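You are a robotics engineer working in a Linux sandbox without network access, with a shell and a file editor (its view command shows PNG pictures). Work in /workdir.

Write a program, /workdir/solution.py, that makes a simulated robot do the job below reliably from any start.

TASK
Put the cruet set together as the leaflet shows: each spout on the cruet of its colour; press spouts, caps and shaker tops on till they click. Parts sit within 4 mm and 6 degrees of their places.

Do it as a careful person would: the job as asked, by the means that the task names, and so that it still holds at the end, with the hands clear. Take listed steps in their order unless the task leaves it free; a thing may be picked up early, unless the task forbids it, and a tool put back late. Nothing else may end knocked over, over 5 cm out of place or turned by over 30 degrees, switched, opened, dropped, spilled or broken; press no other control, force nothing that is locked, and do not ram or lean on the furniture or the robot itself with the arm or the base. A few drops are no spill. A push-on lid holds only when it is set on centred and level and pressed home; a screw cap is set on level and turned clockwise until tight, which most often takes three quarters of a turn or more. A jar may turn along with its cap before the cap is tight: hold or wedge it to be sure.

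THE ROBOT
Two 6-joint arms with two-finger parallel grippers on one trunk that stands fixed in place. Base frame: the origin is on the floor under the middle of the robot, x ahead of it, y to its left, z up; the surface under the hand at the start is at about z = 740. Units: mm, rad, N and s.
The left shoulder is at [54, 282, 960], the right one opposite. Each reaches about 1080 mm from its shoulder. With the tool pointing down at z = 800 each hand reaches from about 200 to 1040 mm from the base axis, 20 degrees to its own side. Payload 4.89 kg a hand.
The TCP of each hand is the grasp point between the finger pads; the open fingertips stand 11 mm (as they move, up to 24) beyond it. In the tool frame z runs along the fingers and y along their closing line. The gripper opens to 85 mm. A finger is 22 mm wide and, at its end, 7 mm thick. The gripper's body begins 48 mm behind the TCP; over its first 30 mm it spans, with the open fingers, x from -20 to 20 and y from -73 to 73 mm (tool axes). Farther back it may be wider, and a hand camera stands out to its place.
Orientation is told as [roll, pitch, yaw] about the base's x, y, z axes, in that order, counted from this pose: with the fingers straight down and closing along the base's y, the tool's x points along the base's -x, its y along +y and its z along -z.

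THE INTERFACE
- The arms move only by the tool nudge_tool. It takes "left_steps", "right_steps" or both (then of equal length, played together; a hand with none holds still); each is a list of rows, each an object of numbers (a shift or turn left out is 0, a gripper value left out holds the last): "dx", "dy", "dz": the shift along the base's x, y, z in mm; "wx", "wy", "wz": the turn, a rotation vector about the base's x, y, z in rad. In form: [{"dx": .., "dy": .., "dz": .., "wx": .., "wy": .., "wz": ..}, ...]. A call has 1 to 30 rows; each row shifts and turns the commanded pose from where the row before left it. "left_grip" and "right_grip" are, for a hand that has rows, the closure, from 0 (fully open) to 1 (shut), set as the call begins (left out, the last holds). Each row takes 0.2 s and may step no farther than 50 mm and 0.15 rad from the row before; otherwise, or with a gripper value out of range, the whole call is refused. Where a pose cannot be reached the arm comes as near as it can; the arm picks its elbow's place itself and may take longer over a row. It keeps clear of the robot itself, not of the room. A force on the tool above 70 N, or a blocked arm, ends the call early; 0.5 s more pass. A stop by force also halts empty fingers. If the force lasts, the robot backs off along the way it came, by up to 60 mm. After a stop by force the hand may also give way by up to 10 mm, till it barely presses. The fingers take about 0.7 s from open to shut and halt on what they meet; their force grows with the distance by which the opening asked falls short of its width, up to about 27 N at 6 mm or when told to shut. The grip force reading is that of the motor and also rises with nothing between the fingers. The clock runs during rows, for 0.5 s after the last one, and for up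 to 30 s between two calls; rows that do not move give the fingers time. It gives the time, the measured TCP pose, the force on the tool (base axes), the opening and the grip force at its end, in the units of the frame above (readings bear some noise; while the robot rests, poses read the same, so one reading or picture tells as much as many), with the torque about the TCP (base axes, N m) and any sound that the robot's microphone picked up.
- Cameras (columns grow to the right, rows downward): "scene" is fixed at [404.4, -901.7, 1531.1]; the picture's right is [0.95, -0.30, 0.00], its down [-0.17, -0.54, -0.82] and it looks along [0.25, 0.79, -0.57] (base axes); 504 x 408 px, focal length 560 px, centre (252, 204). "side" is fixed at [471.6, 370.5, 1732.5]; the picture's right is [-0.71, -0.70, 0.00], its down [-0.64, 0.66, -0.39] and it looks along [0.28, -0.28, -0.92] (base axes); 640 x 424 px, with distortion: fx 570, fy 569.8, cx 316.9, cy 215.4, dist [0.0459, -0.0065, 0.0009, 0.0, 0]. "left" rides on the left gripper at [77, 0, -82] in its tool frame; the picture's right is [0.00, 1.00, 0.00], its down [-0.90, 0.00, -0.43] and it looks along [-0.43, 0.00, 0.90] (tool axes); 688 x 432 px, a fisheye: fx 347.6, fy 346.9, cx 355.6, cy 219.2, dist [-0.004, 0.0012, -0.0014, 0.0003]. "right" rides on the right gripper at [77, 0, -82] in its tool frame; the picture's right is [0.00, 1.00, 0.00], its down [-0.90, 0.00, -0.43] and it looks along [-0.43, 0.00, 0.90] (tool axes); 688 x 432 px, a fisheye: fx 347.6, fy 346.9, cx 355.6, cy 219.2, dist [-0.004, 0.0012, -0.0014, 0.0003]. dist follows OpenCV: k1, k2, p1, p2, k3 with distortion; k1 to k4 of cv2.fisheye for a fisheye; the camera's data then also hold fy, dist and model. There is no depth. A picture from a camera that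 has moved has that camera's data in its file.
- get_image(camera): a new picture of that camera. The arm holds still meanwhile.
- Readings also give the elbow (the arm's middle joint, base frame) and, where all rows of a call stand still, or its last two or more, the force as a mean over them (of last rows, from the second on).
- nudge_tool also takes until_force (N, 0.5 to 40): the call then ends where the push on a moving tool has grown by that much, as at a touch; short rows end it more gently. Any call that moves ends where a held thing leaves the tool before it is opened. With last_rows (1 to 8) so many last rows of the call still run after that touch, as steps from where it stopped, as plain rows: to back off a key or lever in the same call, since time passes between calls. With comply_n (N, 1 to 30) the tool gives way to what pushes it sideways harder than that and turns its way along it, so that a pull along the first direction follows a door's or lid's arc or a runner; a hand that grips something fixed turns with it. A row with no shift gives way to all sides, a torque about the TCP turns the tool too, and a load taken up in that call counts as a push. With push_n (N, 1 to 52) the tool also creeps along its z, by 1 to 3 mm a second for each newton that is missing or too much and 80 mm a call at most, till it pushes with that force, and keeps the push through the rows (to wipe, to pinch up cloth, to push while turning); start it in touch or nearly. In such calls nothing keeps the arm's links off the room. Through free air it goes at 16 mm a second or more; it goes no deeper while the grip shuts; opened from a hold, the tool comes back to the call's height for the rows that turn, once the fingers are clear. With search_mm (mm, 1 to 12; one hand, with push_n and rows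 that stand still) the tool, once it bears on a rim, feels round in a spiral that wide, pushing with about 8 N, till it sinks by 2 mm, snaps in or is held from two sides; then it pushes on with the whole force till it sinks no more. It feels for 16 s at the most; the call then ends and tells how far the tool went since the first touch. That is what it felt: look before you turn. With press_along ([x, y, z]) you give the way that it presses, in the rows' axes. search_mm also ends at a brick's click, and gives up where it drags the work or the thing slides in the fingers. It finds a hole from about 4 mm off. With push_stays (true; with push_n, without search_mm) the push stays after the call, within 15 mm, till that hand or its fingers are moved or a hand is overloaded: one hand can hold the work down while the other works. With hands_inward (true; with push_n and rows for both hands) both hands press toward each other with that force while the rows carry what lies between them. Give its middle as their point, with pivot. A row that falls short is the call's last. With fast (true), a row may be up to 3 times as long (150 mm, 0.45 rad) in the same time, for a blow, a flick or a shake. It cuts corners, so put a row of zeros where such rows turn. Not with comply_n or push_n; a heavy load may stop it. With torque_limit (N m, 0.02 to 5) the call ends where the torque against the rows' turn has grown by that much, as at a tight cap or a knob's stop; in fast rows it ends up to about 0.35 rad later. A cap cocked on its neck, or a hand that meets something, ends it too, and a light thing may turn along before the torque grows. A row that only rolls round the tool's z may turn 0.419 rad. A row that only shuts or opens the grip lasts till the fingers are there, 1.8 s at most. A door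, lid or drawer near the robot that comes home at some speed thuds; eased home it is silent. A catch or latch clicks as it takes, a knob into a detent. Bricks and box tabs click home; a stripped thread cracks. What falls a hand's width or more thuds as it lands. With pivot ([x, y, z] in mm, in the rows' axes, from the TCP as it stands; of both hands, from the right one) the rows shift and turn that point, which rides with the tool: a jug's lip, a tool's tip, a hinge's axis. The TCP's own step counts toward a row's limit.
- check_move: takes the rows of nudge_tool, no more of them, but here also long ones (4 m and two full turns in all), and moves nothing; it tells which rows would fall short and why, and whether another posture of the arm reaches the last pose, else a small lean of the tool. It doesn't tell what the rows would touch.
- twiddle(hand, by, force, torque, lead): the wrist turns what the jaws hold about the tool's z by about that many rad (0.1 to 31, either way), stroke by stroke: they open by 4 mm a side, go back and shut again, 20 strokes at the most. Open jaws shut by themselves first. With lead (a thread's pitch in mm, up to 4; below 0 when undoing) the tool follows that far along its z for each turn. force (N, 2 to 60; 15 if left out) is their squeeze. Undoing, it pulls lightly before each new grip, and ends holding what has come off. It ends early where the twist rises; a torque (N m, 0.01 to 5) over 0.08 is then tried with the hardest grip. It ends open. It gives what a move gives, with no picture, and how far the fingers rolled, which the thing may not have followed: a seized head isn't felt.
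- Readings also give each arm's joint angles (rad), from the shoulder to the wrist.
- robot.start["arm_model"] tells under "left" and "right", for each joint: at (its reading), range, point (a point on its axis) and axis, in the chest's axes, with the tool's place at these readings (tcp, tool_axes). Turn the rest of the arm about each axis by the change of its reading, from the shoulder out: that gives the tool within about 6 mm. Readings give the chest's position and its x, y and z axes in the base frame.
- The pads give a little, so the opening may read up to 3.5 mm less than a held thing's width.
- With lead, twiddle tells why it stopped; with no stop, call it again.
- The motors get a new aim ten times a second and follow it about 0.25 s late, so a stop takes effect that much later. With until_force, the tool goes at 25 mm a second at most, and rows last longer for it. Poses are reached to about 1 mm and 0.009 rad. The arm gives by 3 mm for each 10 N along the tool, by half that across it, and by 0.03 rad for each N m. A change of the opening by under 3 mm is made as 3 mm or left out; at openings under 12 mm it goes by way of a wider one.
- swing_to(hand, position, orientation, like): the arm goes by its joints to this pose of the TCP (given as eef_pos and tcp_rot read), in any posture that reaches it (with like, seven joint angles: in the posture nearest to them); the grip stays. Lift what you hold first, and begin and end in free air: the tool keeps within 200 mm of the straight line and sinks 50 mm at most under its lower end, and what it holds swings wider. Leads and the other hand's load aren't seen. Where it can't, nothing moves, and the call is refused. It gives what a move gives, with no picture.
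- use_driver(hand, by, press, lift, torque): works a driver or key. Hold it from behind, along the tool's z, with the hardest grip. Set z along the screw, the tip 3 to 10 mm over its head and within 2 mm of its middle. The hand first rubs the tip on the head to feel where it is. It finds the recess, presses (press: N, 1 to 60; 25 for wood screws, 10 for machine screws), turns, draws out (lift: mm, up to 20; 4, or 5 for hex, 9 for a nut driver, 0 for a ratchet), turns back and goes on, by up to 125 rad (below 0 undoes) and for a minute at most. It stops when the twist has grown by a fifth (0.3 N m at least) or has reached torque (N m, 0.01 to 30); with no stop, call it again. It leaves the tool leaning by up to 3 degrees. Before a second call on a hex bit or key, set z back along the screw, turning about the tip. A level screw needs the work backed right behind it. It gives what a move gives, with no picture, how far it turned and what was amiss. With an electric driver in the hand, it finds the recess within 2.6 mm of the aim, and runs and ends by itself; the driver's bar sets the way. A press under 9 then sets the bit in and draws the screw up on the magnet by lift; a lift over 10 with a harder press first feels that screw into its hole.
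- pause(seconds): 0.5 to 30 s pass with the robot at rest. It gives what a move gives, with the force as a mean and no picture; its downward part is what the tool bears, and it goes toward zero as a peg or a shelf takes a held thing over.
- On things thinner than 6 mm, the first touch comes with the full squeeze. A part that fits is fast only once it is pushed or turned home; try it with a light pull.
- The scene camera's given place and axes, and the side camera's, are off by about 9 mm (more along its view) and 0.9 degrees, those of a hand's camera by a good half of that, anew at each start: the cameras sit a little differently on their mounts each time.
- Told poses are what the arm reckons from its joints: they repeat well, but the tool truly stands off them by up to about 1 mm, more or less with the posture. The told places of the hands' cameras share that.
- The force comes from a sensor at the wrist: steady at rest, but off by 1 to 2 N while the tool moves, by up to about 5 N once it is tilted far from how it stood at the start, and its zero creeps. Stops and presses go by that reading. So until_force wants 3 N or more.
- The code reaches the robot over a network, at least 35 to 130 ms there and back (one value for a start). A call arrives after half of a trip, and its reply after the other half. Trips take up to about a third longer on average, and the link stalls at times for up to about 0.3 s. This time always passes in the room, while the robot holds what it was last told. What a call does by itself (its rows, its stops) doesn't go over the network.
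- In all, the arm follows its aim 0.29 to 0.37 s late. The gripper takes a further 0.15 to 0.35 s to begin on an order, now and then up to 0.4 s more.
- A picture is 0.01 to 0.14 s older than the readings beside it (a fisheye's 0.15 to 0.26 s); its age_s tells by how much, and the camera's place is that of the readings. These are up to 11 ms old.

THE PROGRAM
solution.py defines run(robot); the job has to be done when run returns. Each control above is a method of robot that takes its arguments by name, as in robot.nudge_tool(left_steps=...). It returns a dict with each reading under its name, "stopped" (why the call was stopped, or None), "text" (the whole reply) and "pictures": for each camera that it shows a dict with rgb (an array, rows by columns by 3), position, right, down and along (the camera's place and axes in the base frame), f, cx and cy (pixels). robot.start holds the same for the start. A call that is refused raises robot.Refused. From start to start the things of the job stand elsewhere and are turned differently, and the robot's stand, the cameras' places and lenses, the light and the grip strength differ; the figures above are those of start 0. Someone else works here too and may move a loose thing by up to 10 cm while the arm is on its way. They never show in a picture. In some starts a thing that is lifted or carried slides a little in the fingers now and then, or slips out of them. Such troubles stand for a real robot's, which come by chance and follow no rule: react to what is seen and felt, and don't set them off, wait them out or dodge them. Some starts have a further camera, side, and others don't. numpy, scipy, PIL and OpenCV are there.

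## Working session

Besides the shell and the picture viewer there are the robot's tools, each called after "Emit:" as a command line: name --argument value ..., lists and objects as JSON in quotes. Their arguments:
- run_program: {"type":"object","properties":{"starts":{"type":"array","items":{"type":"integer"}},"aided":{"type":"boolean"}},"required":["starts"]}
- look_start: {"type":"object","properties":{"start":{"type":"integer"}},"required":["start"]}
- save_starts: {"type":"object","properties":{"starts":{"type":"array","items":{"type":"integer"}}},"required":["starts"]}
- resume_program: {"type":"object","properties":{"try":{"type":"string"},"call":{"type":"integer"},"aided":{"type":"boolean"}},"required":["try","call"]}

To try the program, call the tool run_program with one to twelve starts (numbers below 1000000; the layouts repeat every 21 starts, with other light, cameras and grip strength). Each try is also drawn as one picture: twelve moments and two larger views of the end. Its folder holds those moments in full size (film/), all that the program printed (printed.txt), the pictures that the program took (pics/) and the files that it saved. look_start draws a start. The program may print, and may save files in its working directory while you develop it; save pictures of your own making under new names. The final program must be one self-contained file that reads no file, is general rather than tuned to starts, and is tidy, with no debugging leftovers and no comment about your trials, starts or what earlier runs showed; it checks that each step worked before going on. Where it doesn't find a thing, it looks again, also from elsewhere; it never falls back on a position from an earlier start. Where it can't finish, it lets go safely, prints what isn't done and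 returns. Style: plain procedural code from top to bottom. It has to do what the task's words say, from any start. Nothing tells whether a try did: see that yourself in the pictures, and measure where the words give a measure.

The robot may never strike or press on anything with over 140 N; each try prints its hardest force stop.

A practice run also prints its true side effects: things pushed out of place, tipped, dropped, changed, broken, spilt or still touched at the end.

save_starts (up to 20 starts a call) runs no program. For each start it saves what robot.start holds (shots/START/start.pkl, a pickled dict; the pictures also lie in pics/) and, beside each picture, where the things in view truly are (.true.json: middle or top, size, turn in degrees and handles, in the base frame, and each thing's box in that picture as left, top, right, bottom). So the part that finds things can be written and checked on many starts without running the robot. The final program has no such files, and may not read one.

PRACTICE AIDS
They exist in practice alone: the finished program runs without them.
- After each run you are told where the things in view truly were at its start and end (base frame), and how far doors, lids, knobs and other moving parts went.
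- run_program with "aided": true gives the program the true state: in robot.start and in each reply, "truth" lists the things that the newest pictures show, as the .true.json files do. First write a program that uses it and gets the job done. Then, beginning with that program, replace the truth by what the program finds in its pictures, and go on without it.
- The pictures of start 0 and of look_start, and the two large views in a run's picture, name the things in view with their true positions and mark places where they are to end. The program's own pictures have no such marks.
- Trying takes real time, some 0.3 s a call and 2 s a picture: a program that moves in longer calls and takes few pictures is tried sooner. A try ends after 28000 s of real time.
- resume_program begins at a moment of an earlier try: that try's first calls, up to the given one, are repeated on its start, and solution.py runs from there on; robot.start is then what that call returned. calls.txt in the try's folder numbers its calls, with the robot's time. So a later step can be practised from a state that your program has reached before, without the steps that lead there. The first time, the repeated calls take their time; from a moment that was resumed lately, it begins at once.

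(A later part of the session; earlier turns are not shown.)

View /workdir/v/end051.png

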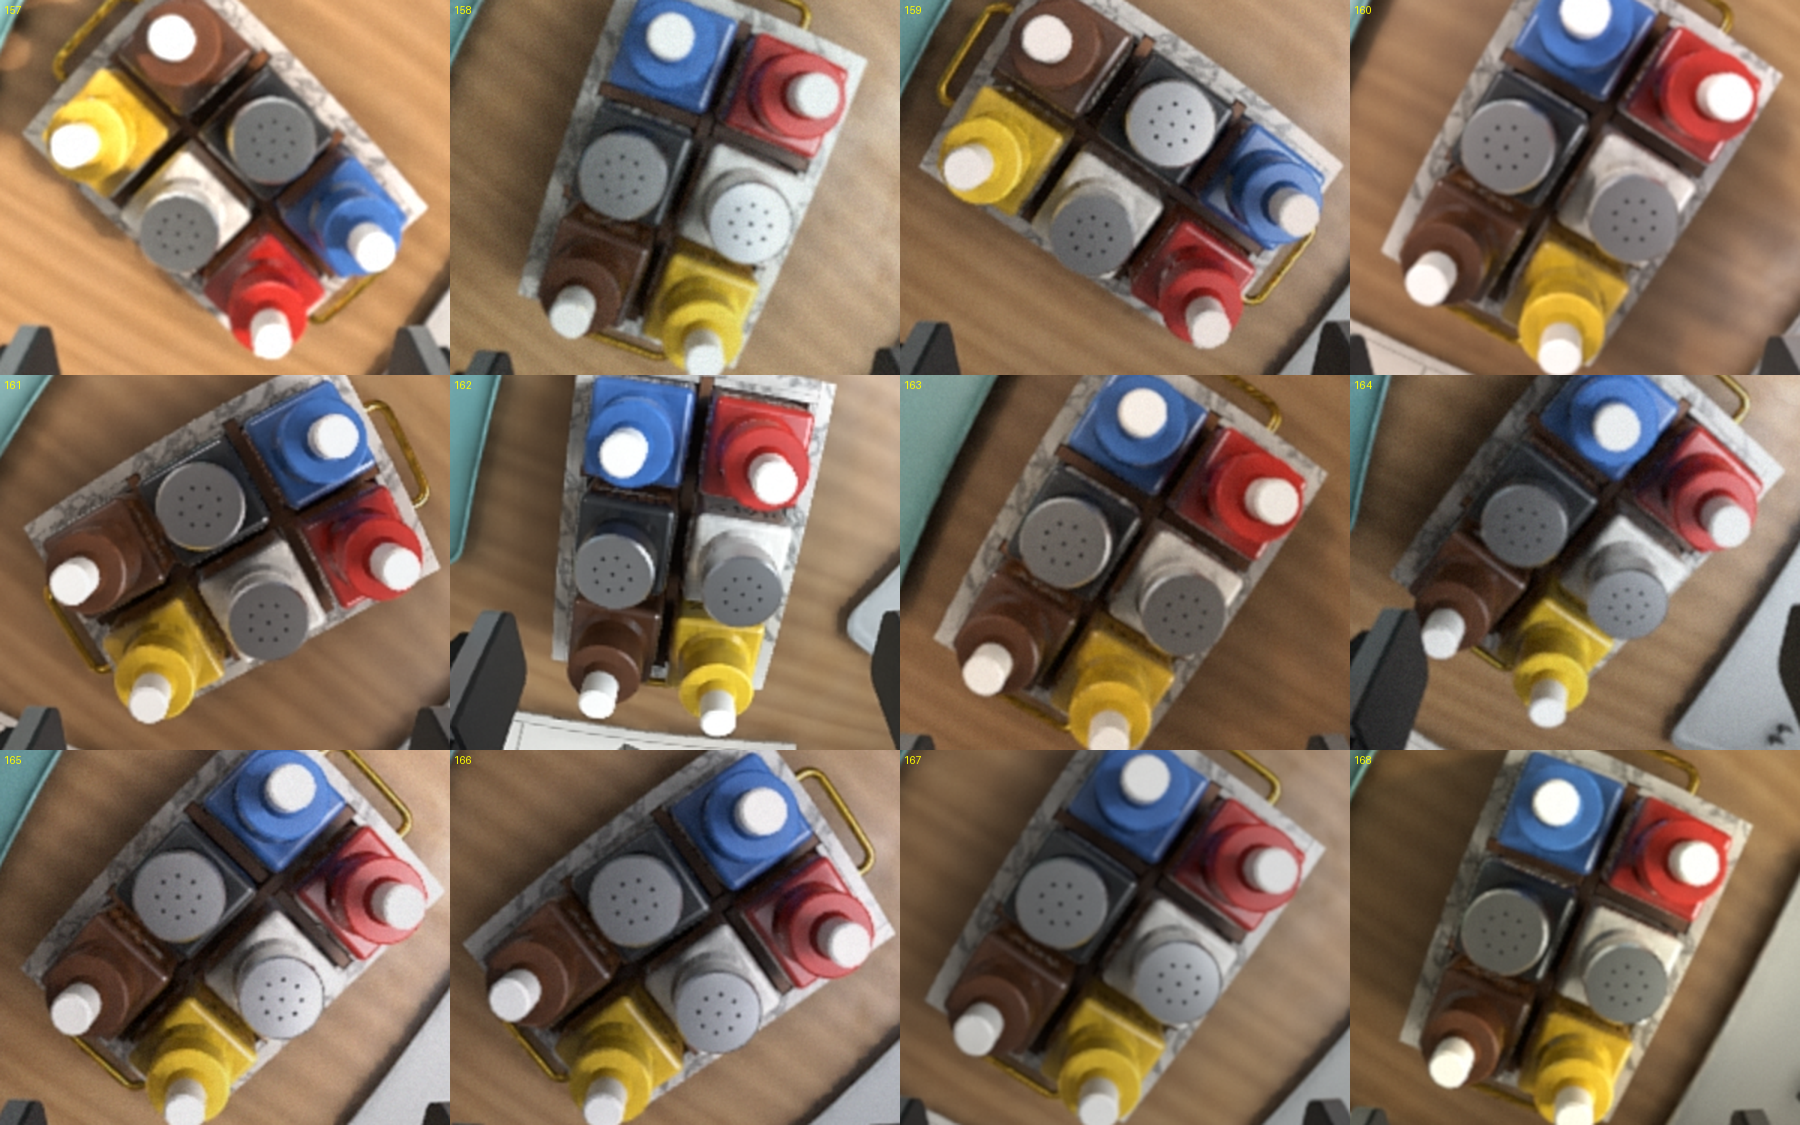

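View /workdir/runs/051_start168/film.png

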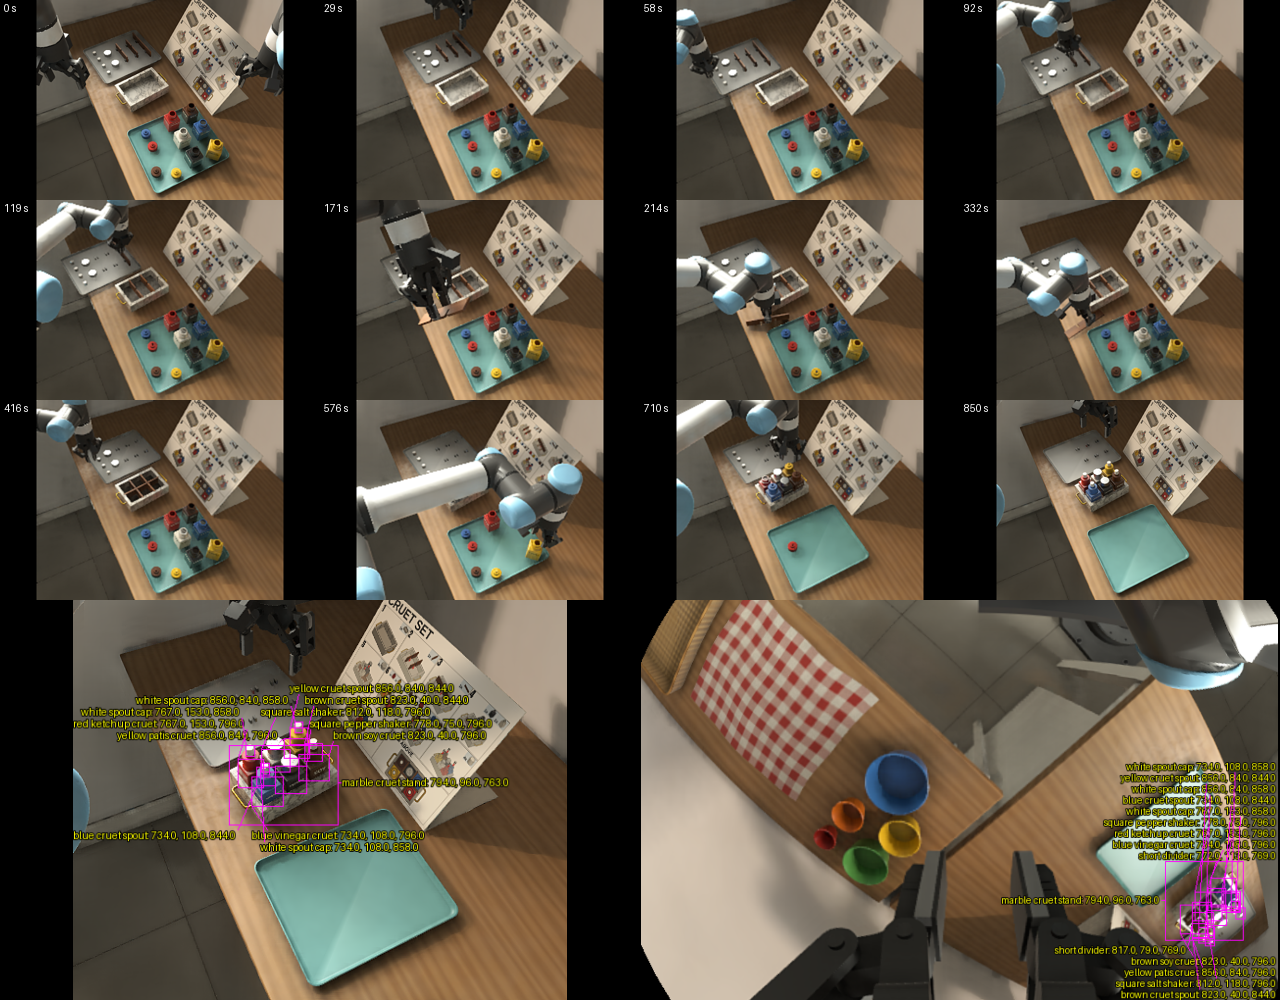

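```bash
cd /workdir && awk '$2>110 && $2<420' runs/051_start168/calls.txt | awk '{printf "%s:%s:%s  ", $1,$2,substr($4,1,3)} END {print ""}'; ls runs/051_start168/pics | grep png | tr '\n' ' '
```

```text
60:113.4:nud  61:114.5:nud  62:114.6:get  63:116.4:nud  64:118.1:nud  65:119.4:nud  66:120.8:nud  67:122.6:nud  68:124.1:pau  69:128.4:nud  70:128.5:get  71:131.4:nud  72:131.5:get  73:145.4:nud  74:145.5:get  75:148.4:nud  76:148.5:get  77:152.4:nud  78:152.5:get  79:159.8:nud  80:161.9:nud  81:163.9:nud  82:165.4:nud  83:170.7:nud  84:173.8:nud  85:176.7:nud  86:178.8:nud  87:180.1:nud  88:181.6:nud  89:184.7:nud  90:187.8:nud  91:189.3:nud  92:190.8:nud  93:191.9:nud  94:195.6:nud  95:201.8:nud  96:204.0:nud  97:205.8:nud  98:207.7:nud  99:210.0:nud  100:210.1:get  101:211.9:nud  102:213.7:nud  103:215.0:nud  104:216.3:nud  105:217.9:nud  106:219.4:pau  107:221.2:nud  108:221.2:get  109:224.2:nud  110:224.2:get  111:256.3:nud  112:256.4:get  113:259.3:nud  114:259.4:get  115:263.3:nud  116:263.4:get  117:272.9:nud  118:274.7:nud  119:276.4:nud  120:277.3:nud  121:280.2:nud  122:280.3:get  123:283.2:nud  124:283.3:get  125:315.0:nud  126:315.1:get  127:318.0:nud  128:318.1:get  129:322.0:nud  130:322.1:get  131:331.8:nud  132:333.6:nud  133:335.6:nud  134:337.1:nud  135:343.8:nud  136:346.9:nud  137:349.8:nud  138:351.6:nud  139:352.9:nud  140:354.0:nud  141:357.1:nud  142:360.1:nud  143:361.6:nud  144:362.9:nud  145:364.0:nud  146:367.8:nud  147:373.9:nud  148:376.0:nud  149:377.5:nud  150:379.4:nud  151:381.7:nud  152:381.8:get  153:383.6:nud  154:385.4:nud  155:386.9:nud  156:388.2:nud  157:391.5:nud  158:391.6:get  159:393.1:nud  160:393.2:get  161:395.0:nud  162:398.4:nud  163:399.7:nud  164:401.6:nud  165:401.7:get  166:404.6:nud  167:404.7:get  168:407.5:nud  169:409.1:nud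  170:410.4:nud  171:413.7:nud  172:415.0:nud  173:415.9:nud  174:418.3:nud  175:418.3:get  
```

```bash
cd /workdir && sed -n 1530,1787p solution.py
```

```text
    end = held['place'] + held['axes'] @ [half * np.sign(held['axes'][0, 0]), 0, 17]
    for tilt in (0, -0.15, 0.15, -0.3, 0.3, -0.45):
        axes = tool_for(seat)[1] @ turn([0, tilt, 0])
        ray = axes @ (end - CAMERA_PLACE)
        behind = seat['place'] + (half - 30) * heading(yaw_of(axes))
        place = behind + ray * (65 + 2 * half * abs(tilt)) / ray[2] - axes @ end
        if reachable(place, axes, 808):
            break
    travel(drawn_in(place, axes), axes, clear_height() if apart(state['place'], place) > 120 else place[2], still=3)


def aim_at_seat(step, in_doubt):
    """Hovers by the seat with the part, and measures the part and what is to carry it. Gives the seat, or None."""
    shape, turned = step['shape'], state['held']['turn']
    for last in (False, False, True):
        if shape in DIVIDERS:
            show_end(seat_for(step, state['stand'], turned))
            if state['held']:
                measure_divider(look(), 8 if in_doubt else 4)
        if state['held']:
            hover_by(seat_for(step, support_of(step), turned))
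        if not state['held']:
            break
        view = look()
        if shape not in DIVIDERS:
            measure_held(view, in_doubt)
        if shape in LIDS:
            support = support_of(step)
            found = measure(view, support, 3, known(support) + in_hand(view))
            if found['score'] > 0.15:
                return seat_for(step, found, turned)
        seen = follow_stand(view)
        if not state['held']:
            break
        if seen and shape not in LIDS and (last or apart(view['tcp'], reading('eef_pos')) < 2):
            return seat_for(step, state['stand'], turned)
    return None


def level_on_rim(step):
    """Presses the held divider on the stand's wall that runs the same way. This sets it level between the pads."""
    wall = (np.sign(step['foot'][0]) * 87, 0, 46)
    if step['shape'] == 'long':
        wall = (0, 59 * np.sign(state['stand']['axes'][:, 1] @ (state['shoulder'] - state['stand']['place'])), 46)
    rim = seat_for(dict(step, foot=wall), state['stand'], state['held']['turn'])
    place, axes = tool_for(rim)
    travel(place + 30 * UP, axes, place[2] + 35)
    if not move((place - 14 * UP, axes), step=4, until_force=9) and state['held']:
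        state['held']['place'] = state['held']['place'] - (reading('eef_pos')[2] - place[2]) * UP @ axes


def put_in(step):
    """Lowers the held part lightly into its seat. Gives the seat with how far short of it the part is, or None."""
    shape, depth = step['shape'], GRIPS[step['shape']][3]
    spacing = 0.7 if shape in DIVIDERS else 1.2
    for tries, aside in enumerate(((0, 0), (0, 0), (1, 0), (-1, 0), (0, 1), (0, -1))):
        seat = aim_at_seat(step, tries > 0)
        if seat is None:
            return None
        place, axes = tool_for(seat)
        place = place + spacing * seat['axes'] @ [*aside, 0]
        state['clicked'] = False
        move((at_height(place, state['place'][2]), axes), (place + (depth + 9) * UP, axes),
             (place + (depth + 5) * UP, axes), step=15, still=2)
        move((place + (depth + 2) * UP, axes), (place - 5 * UP, axes), step=3.5, until_force=4)
        short = reading('eef_pos')[2] - place[2]
        if state['held'] and (shape in LIDS or 1.5 < short < 10):
            press(11 if shape == 'cap' and short < 4 else 7, place[2] - 3)
        if not state['held']:
            return None
        short = reading('eef_pos')[2] - place[2]
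        if state['clicked'] or short < 5.5:
            return dict(seat, short=short)
        move((at_height(state['place'], place[2] + depth + 10), axes), step=12)
        if shape in DIVIDERS and state['held']:
            level_on_rim(step)
        if not state['held']:
            return None
    return None


def check_seated(seat):
    """Looks at the part in its seat, if need be from a second side. Gives it as it was found there, or None."""
    for yaw in (None, 1.2):
        view = look() if yaw is None else look_at(middle_of(seat), 170, yaw)
        found = measure(view, seat, 2, [] if seat['shape'] in DIVIDERS else known())
        if found['score'] > 0.15:
            return found
    return None


def press_home(part):
    """Presses on a part's top with shut fingers, a lid till it clicks. Gives how far short of its seat it stays."""
    lid = part['shape'] in LIDS
    top = part['place'] + (height_of(part['shape']) + 1.3 * lid) * UP
    axes = tool_axes(yaw_of(state['axes'] @ POINTING_DOWN))
    if not reachable(top + 50 * UP, axes):
        axes = state['axes']
    edge = 9 * np.clip(axes[2, 0] / 0.14, -1, 1) * axes[:, 0]
    place = top + edge - fingertip(0) * axes[:, 2] + 2 * abs(axes[2, 0]) * UP
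    move((at_height(place, state['place'][2]), axes), still=2, **grip(12 * (part['shape'] == 'bottle')))
    move((place + 14 * UP, axes), step=15)
    move((place + 3 * UP, axes), step=5, until_force=6)
    press(34 if lid else 12, place[2] - 8)
    short = reading('eef_pos')[2] - place[2]
    move((drawn_in(place + 28 * UP, axes), axes))
    return short


# ---------------------------------------------------------------- the grey tray

def note_tray():
    """Notes where the grey tray belongs, before anything is done that moves it."""
    if state['trays']:
        state.setdefault('tray home', dict(state['trays']['grey']))


def slide_tray(goal):
    """Pinches the grey tray by its near rim and slides it to this pose."""
    tray = state['trays']['grey']
    back = back_of(tray)
    rim = tray['place'] - 148 * back + 7 * UP
    axes = min((tool_axes(np.arctan2(back[1], back[0]) + side * np.pi / 2) for side in (1, -1)),
               key=lambda axes: abs(posture(rim, axes)[1]))
    place, rotation = rim + fingertip(4) * UP, spin(np.arcsin(np.cross(back, back_of(goal))[2]))
    travel(place + 22 * UP, axes, clear_height(), **grip(22))
    if move((place, axes), step=8, until_force=5):
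        set_opening(0)
        if 2 < opening() < 7:
            move((goal['place'] + rotation @ (place - tray['place']), rotation @ axes), step=10, still=1)
            for item in [part for part in state['loose'] if tray_under(part['place']) is tray] + [tray]:
                item.update(place=at_height(state['place'] + rotation @ (item['place'] - place), item['place'][2]),
                            axes=rotation @ item['axes'])
        set_opening(20)
    shift(40 * UP)


def put_tray_back():
    """Slides the grey tray to where it belongs, if the work has moved it."""
    for yaw in (0, 0.9, -0.9, 0):
        if 'tray home' in state:
            follow_tray('grey', [look_at(state['trays']['grey']['place'], 330, yaw)])
            tray, home = state['trays']['grey'], state['tray home']
            if apart(tray['place'], home['place']) < 15 and back_of(tray) @ back_of(home) > 0.99:
                del state['tray home']
            else:
                slide_tray(home)


def bring_within_reach():
    """Slides the grey tray nearer, as far as that gives a better hold of the dividers and keeps clear of the stand."""
    tray, stand = state['trays']['grey'], state['stand']
    back = back_of(tray)
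    dividers = [part for part in state['loose'] if part['shape'] in DIVIDERS and tray_under(part['place']) is tray]
    corners = stand['place'] + ring(8, 93, 65, 0, 8)[0] @ stand['axes'].T
    costs = {}
    for distance in range(0, 140, 10):
        if distance and distance_to(dict(tray, place=tray['place'] - distance * back), corners).min() < 6:
            break
        plans = [plan_grasp(dict(part, place=part['place'] - distance * back), still_wanted(part['shape'])[0])
                 for part in dividers]
        costs[distance] = sum(plan['cost'] if plan else 20 for plan in plans) + distance / 30 + 3 * bool(distance)
    distance = min(costs, key=costs.get)
    if distance:
        note_tray()
        slide_tray(dict(tray, place=tray['place'] - (distance + 4) * back))


# ---------------------------------------------------------------- the job

def do_step(step):
    """Fetches a part and seats it, beginning anew if it is lost or sits badly. Tells whether it is in its seat."""
    for tries in range(9):
        part = loose_part(step)
        if part and not upright(part):
            stand_up(part)
            continue
        plan = part and plan_grasp(part, step)
        if not plan:
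            return False
        seat = pick_up(part, plan) and put_in(step)
        if not seat:
            if state['held'] and tries and step['shape'] in ('top', 'cap'):
                state['held'] = upside_down(state['held'])
            laid = state['held'] and set_down(plan['pitch'])
            if laid and upright(laid):
                forget(laid)
            continue
        let_go()
        state['last seen'] = on_floor(seat['place'])
        found, short = check_seated(seat), seat['short']
        home = state['clicked'] if step['shape'] in LIDS else short < 1.5
        for _ in range(2):
            if found and not home:
                short = press_home(found)
                home = state['clicked'] if step['shape'] in LIDS else -5 < short < 2.5
        if home or (found and -5 < short < 2.5):
            stand, found = state['stand'], found or seat
            state['seated'].append(thing(step['shape'], (found['place'] - stand['place']) @ stand['axes'],
                                         stand['axes'].T @ found['axes'], name=step['name'], home=home))
            del state['last seen']
            return True
        if found and short > 0:
            state['loose'].append(dict(found, place=found['place'] + short * UP, colour=step.get('colour'),
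                                       shade=part['shade']))
    return False


def report():
    """Looks the set over from two sides and prints what is not done."""
    views = [look_at(state['stand']['place'] + 80 * UP, 230, yaw) for yaw in (1.0, 0)]
    parts = {part['name']: part for part in seated()}
    unseen = [name for name, part in parts.items() if part['shape'] in LIDS
              and best_of(measure(view, part, 3, known(part)) for view in views)['score'] < 0.13]
    faults = {'Not done': [step['name'] for step in STEPS if step['name'] not in parts],
              'In place, but no click was heard': [name for name, part in parts.items() if not part['home']],
              'Not seen in its place at the end': unseen}
    for fault, names in faults.items():
        if names:
            print(f"{fault}: {', '.join(names)}.")
    if not any(faults.values()):
        print('The cruet set is put together.')


def assemble():
    """Finds the parts and seats them one after the other, as far as that succeeds."""
    if state['trays']:
        for name, shapes in TRAYS.items():
            survey(state['trays'][name]['place'], shapes)
        bring_within_reach()
    for step in STEPS:
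        if not do_step(step):
            return
        if step['shape'] == 'long':
            put_tray_back()


def run(robot):
    state.update(robot=robot, reply=robot.start, mount=np.zeros(6), held=None, clicked=False, stand=None, trays={},
                 loose=[], seated=[], shades={}, searches=0)
    take_hand('right')
    move((PARKING, tool_axes(0)))
    take_hand('left')
    if not find_stand(robot):
        print('Nothing is done: the stand was not found.')
        return
    find_trays()
    lay_out_table()
    try:
        assemble()
    except robot.Refused as reason:
        print(f'The robot refused a move: {reason}')
        take_hand('left')
        if state['held']:
            set_down(0.0)
    put_tray_back()
    report()
    move((drawn_in(state['place'] + 120 * UP, state['axes']), state['axes']))
```

```bash
cd /workdir && grep -n "pause" -B12 -A10 solution.py | head -70; for s in $(seq 157 168); do echo -n "$s: "; grep pause runs/051_start$s/calls.txt | awk '{printf "%s@%s ", $1,$2}'; echo; done
```

```text
603-
604-
605-def send(rows, **options):
606-    """Plays rows of (shift, turn), keeping track of the pose, of clicks and of the held part. Tells whether all ran."""
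607-    hand = state['hand']
608-    for first in range(0, len(rows), 30):
609-        part = rows[first:first + 30]
610-        steps = [dict(zip(('dx', 'dy', 'dz', 'wx', 'wy', 'wz'), map(float, row))) for row in part]
611-        state['reply'] = reply = state['robot'].nudge_tool(**{f'{hand}_steps': steps}, **options)
612-        sounds = ' '.join(line for line in reply['text'].split('\n') if line.startswith('heard'))
613-        state['clicked'] |= 'snap' in sounds or 'click' in sounds
614-        if 'left the tool' in reply['text']:
615:            state['reply'] = state['robot'].pause(seconds=1.0)
616-        if state['held'] and opening() < 3:
617-            state['held'], state['last seen'] = None, at_height(reading('eef_pos'), TABLE)
618-        if reply['stopped'] or 'out of reach' in reply['text']:
619-            state['place'], state['axes'] = measured_pose()
620-            return False
621-        for row in part:
622-            state['place'], state['axes'] = state['place'] + row[:3], turn(row[3:]) @ state['axes']
623-    return True
624-
625-
157: 
158: 52@99.6 
159: 
160: 
161: 147@244.7 
162: 
163: 
164: 
165: 
166: 
167: 
168: 68@124.1 106@219.4 
```

```bash
cd /workdir && python3 - <<'E'
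from PIL import Image, ImageDraw
names=['079','089','091','094','125','134','136','139','150','155','184','190']
W=Image.new('RGB',(516*4,324*3))
for k,n in enumerate(names):
    im=Image.open(f'runs/051_start168/pics/{n}_left.png').convert('RGB').resize((516,324))
    ImageDraw.Draw(im).text((4,4),n,fill=(255,255,0))
    W.paste(im,((k%4)*516,(k//4)*324))
W.save('v/s168.png')
E
```

```text
(no output)
```

View /workdir/v/s168.png

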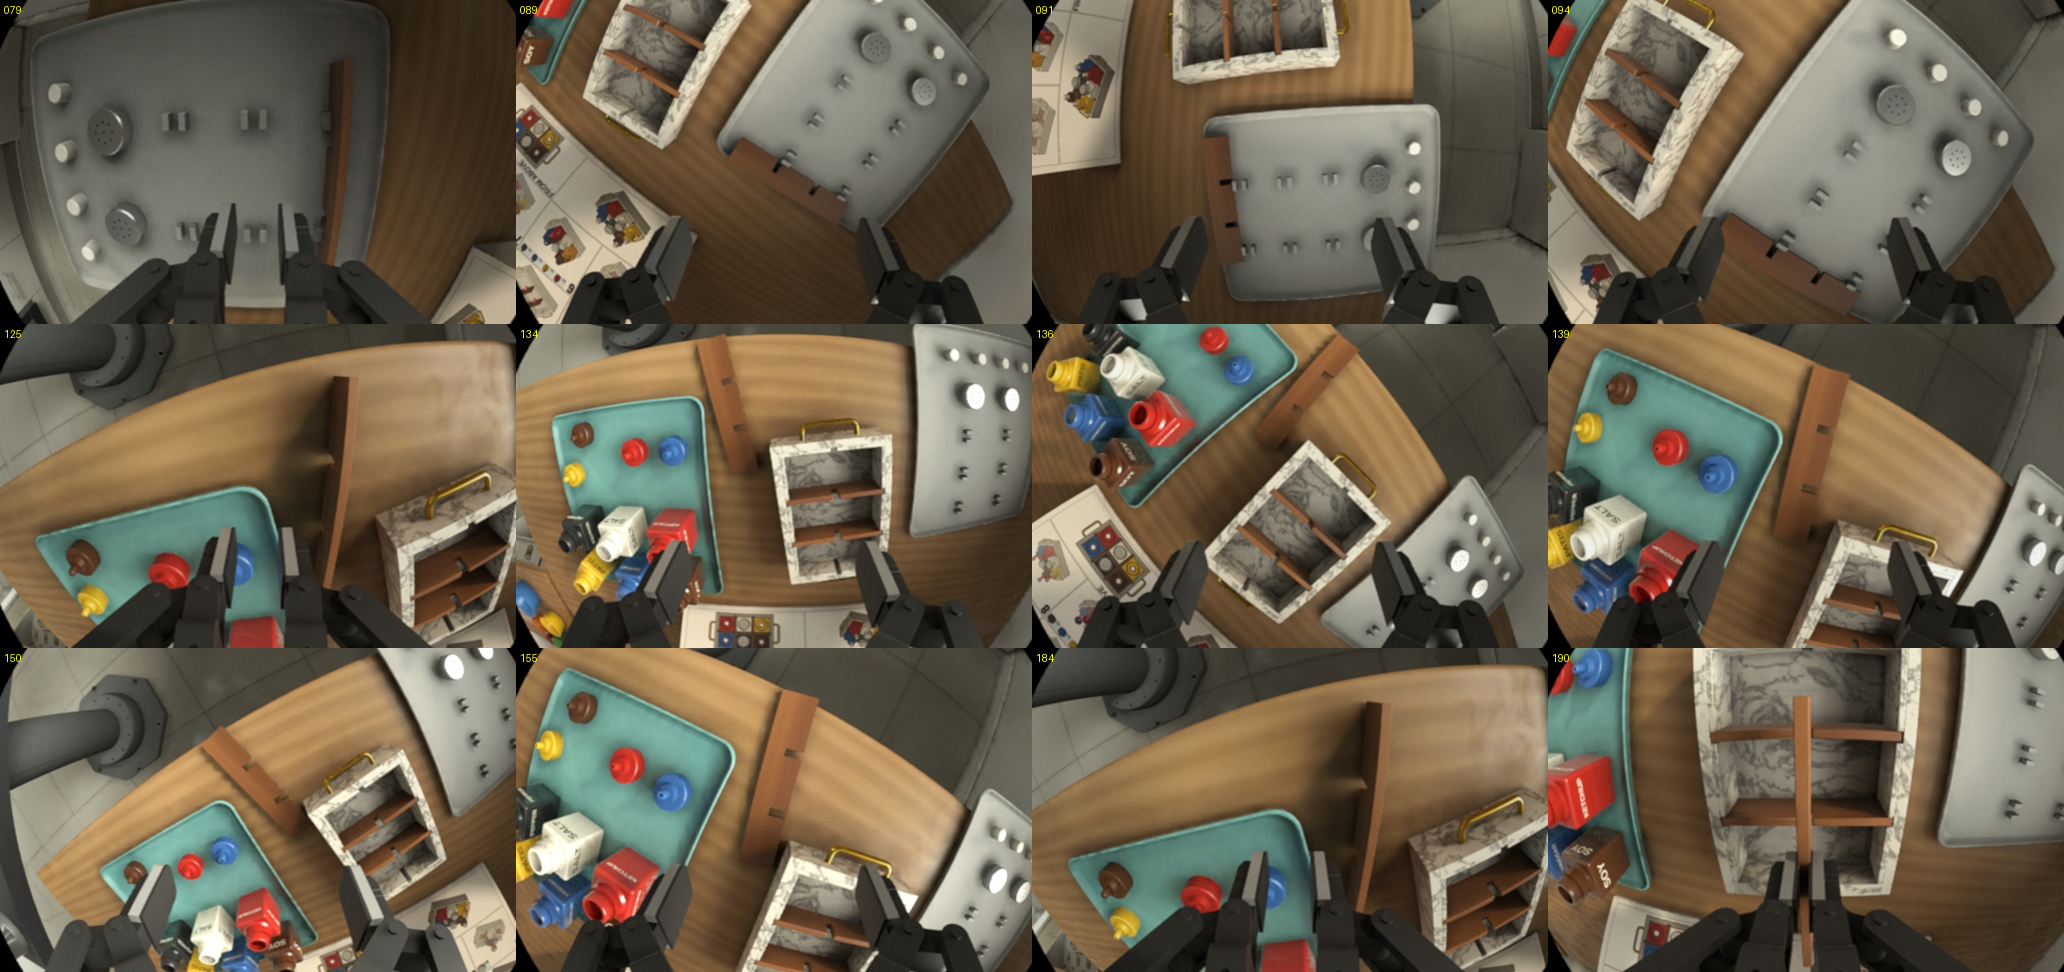

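```bash
cd /workdir; cmp solution.py solution_0051.py
```

```text
(no output)
```

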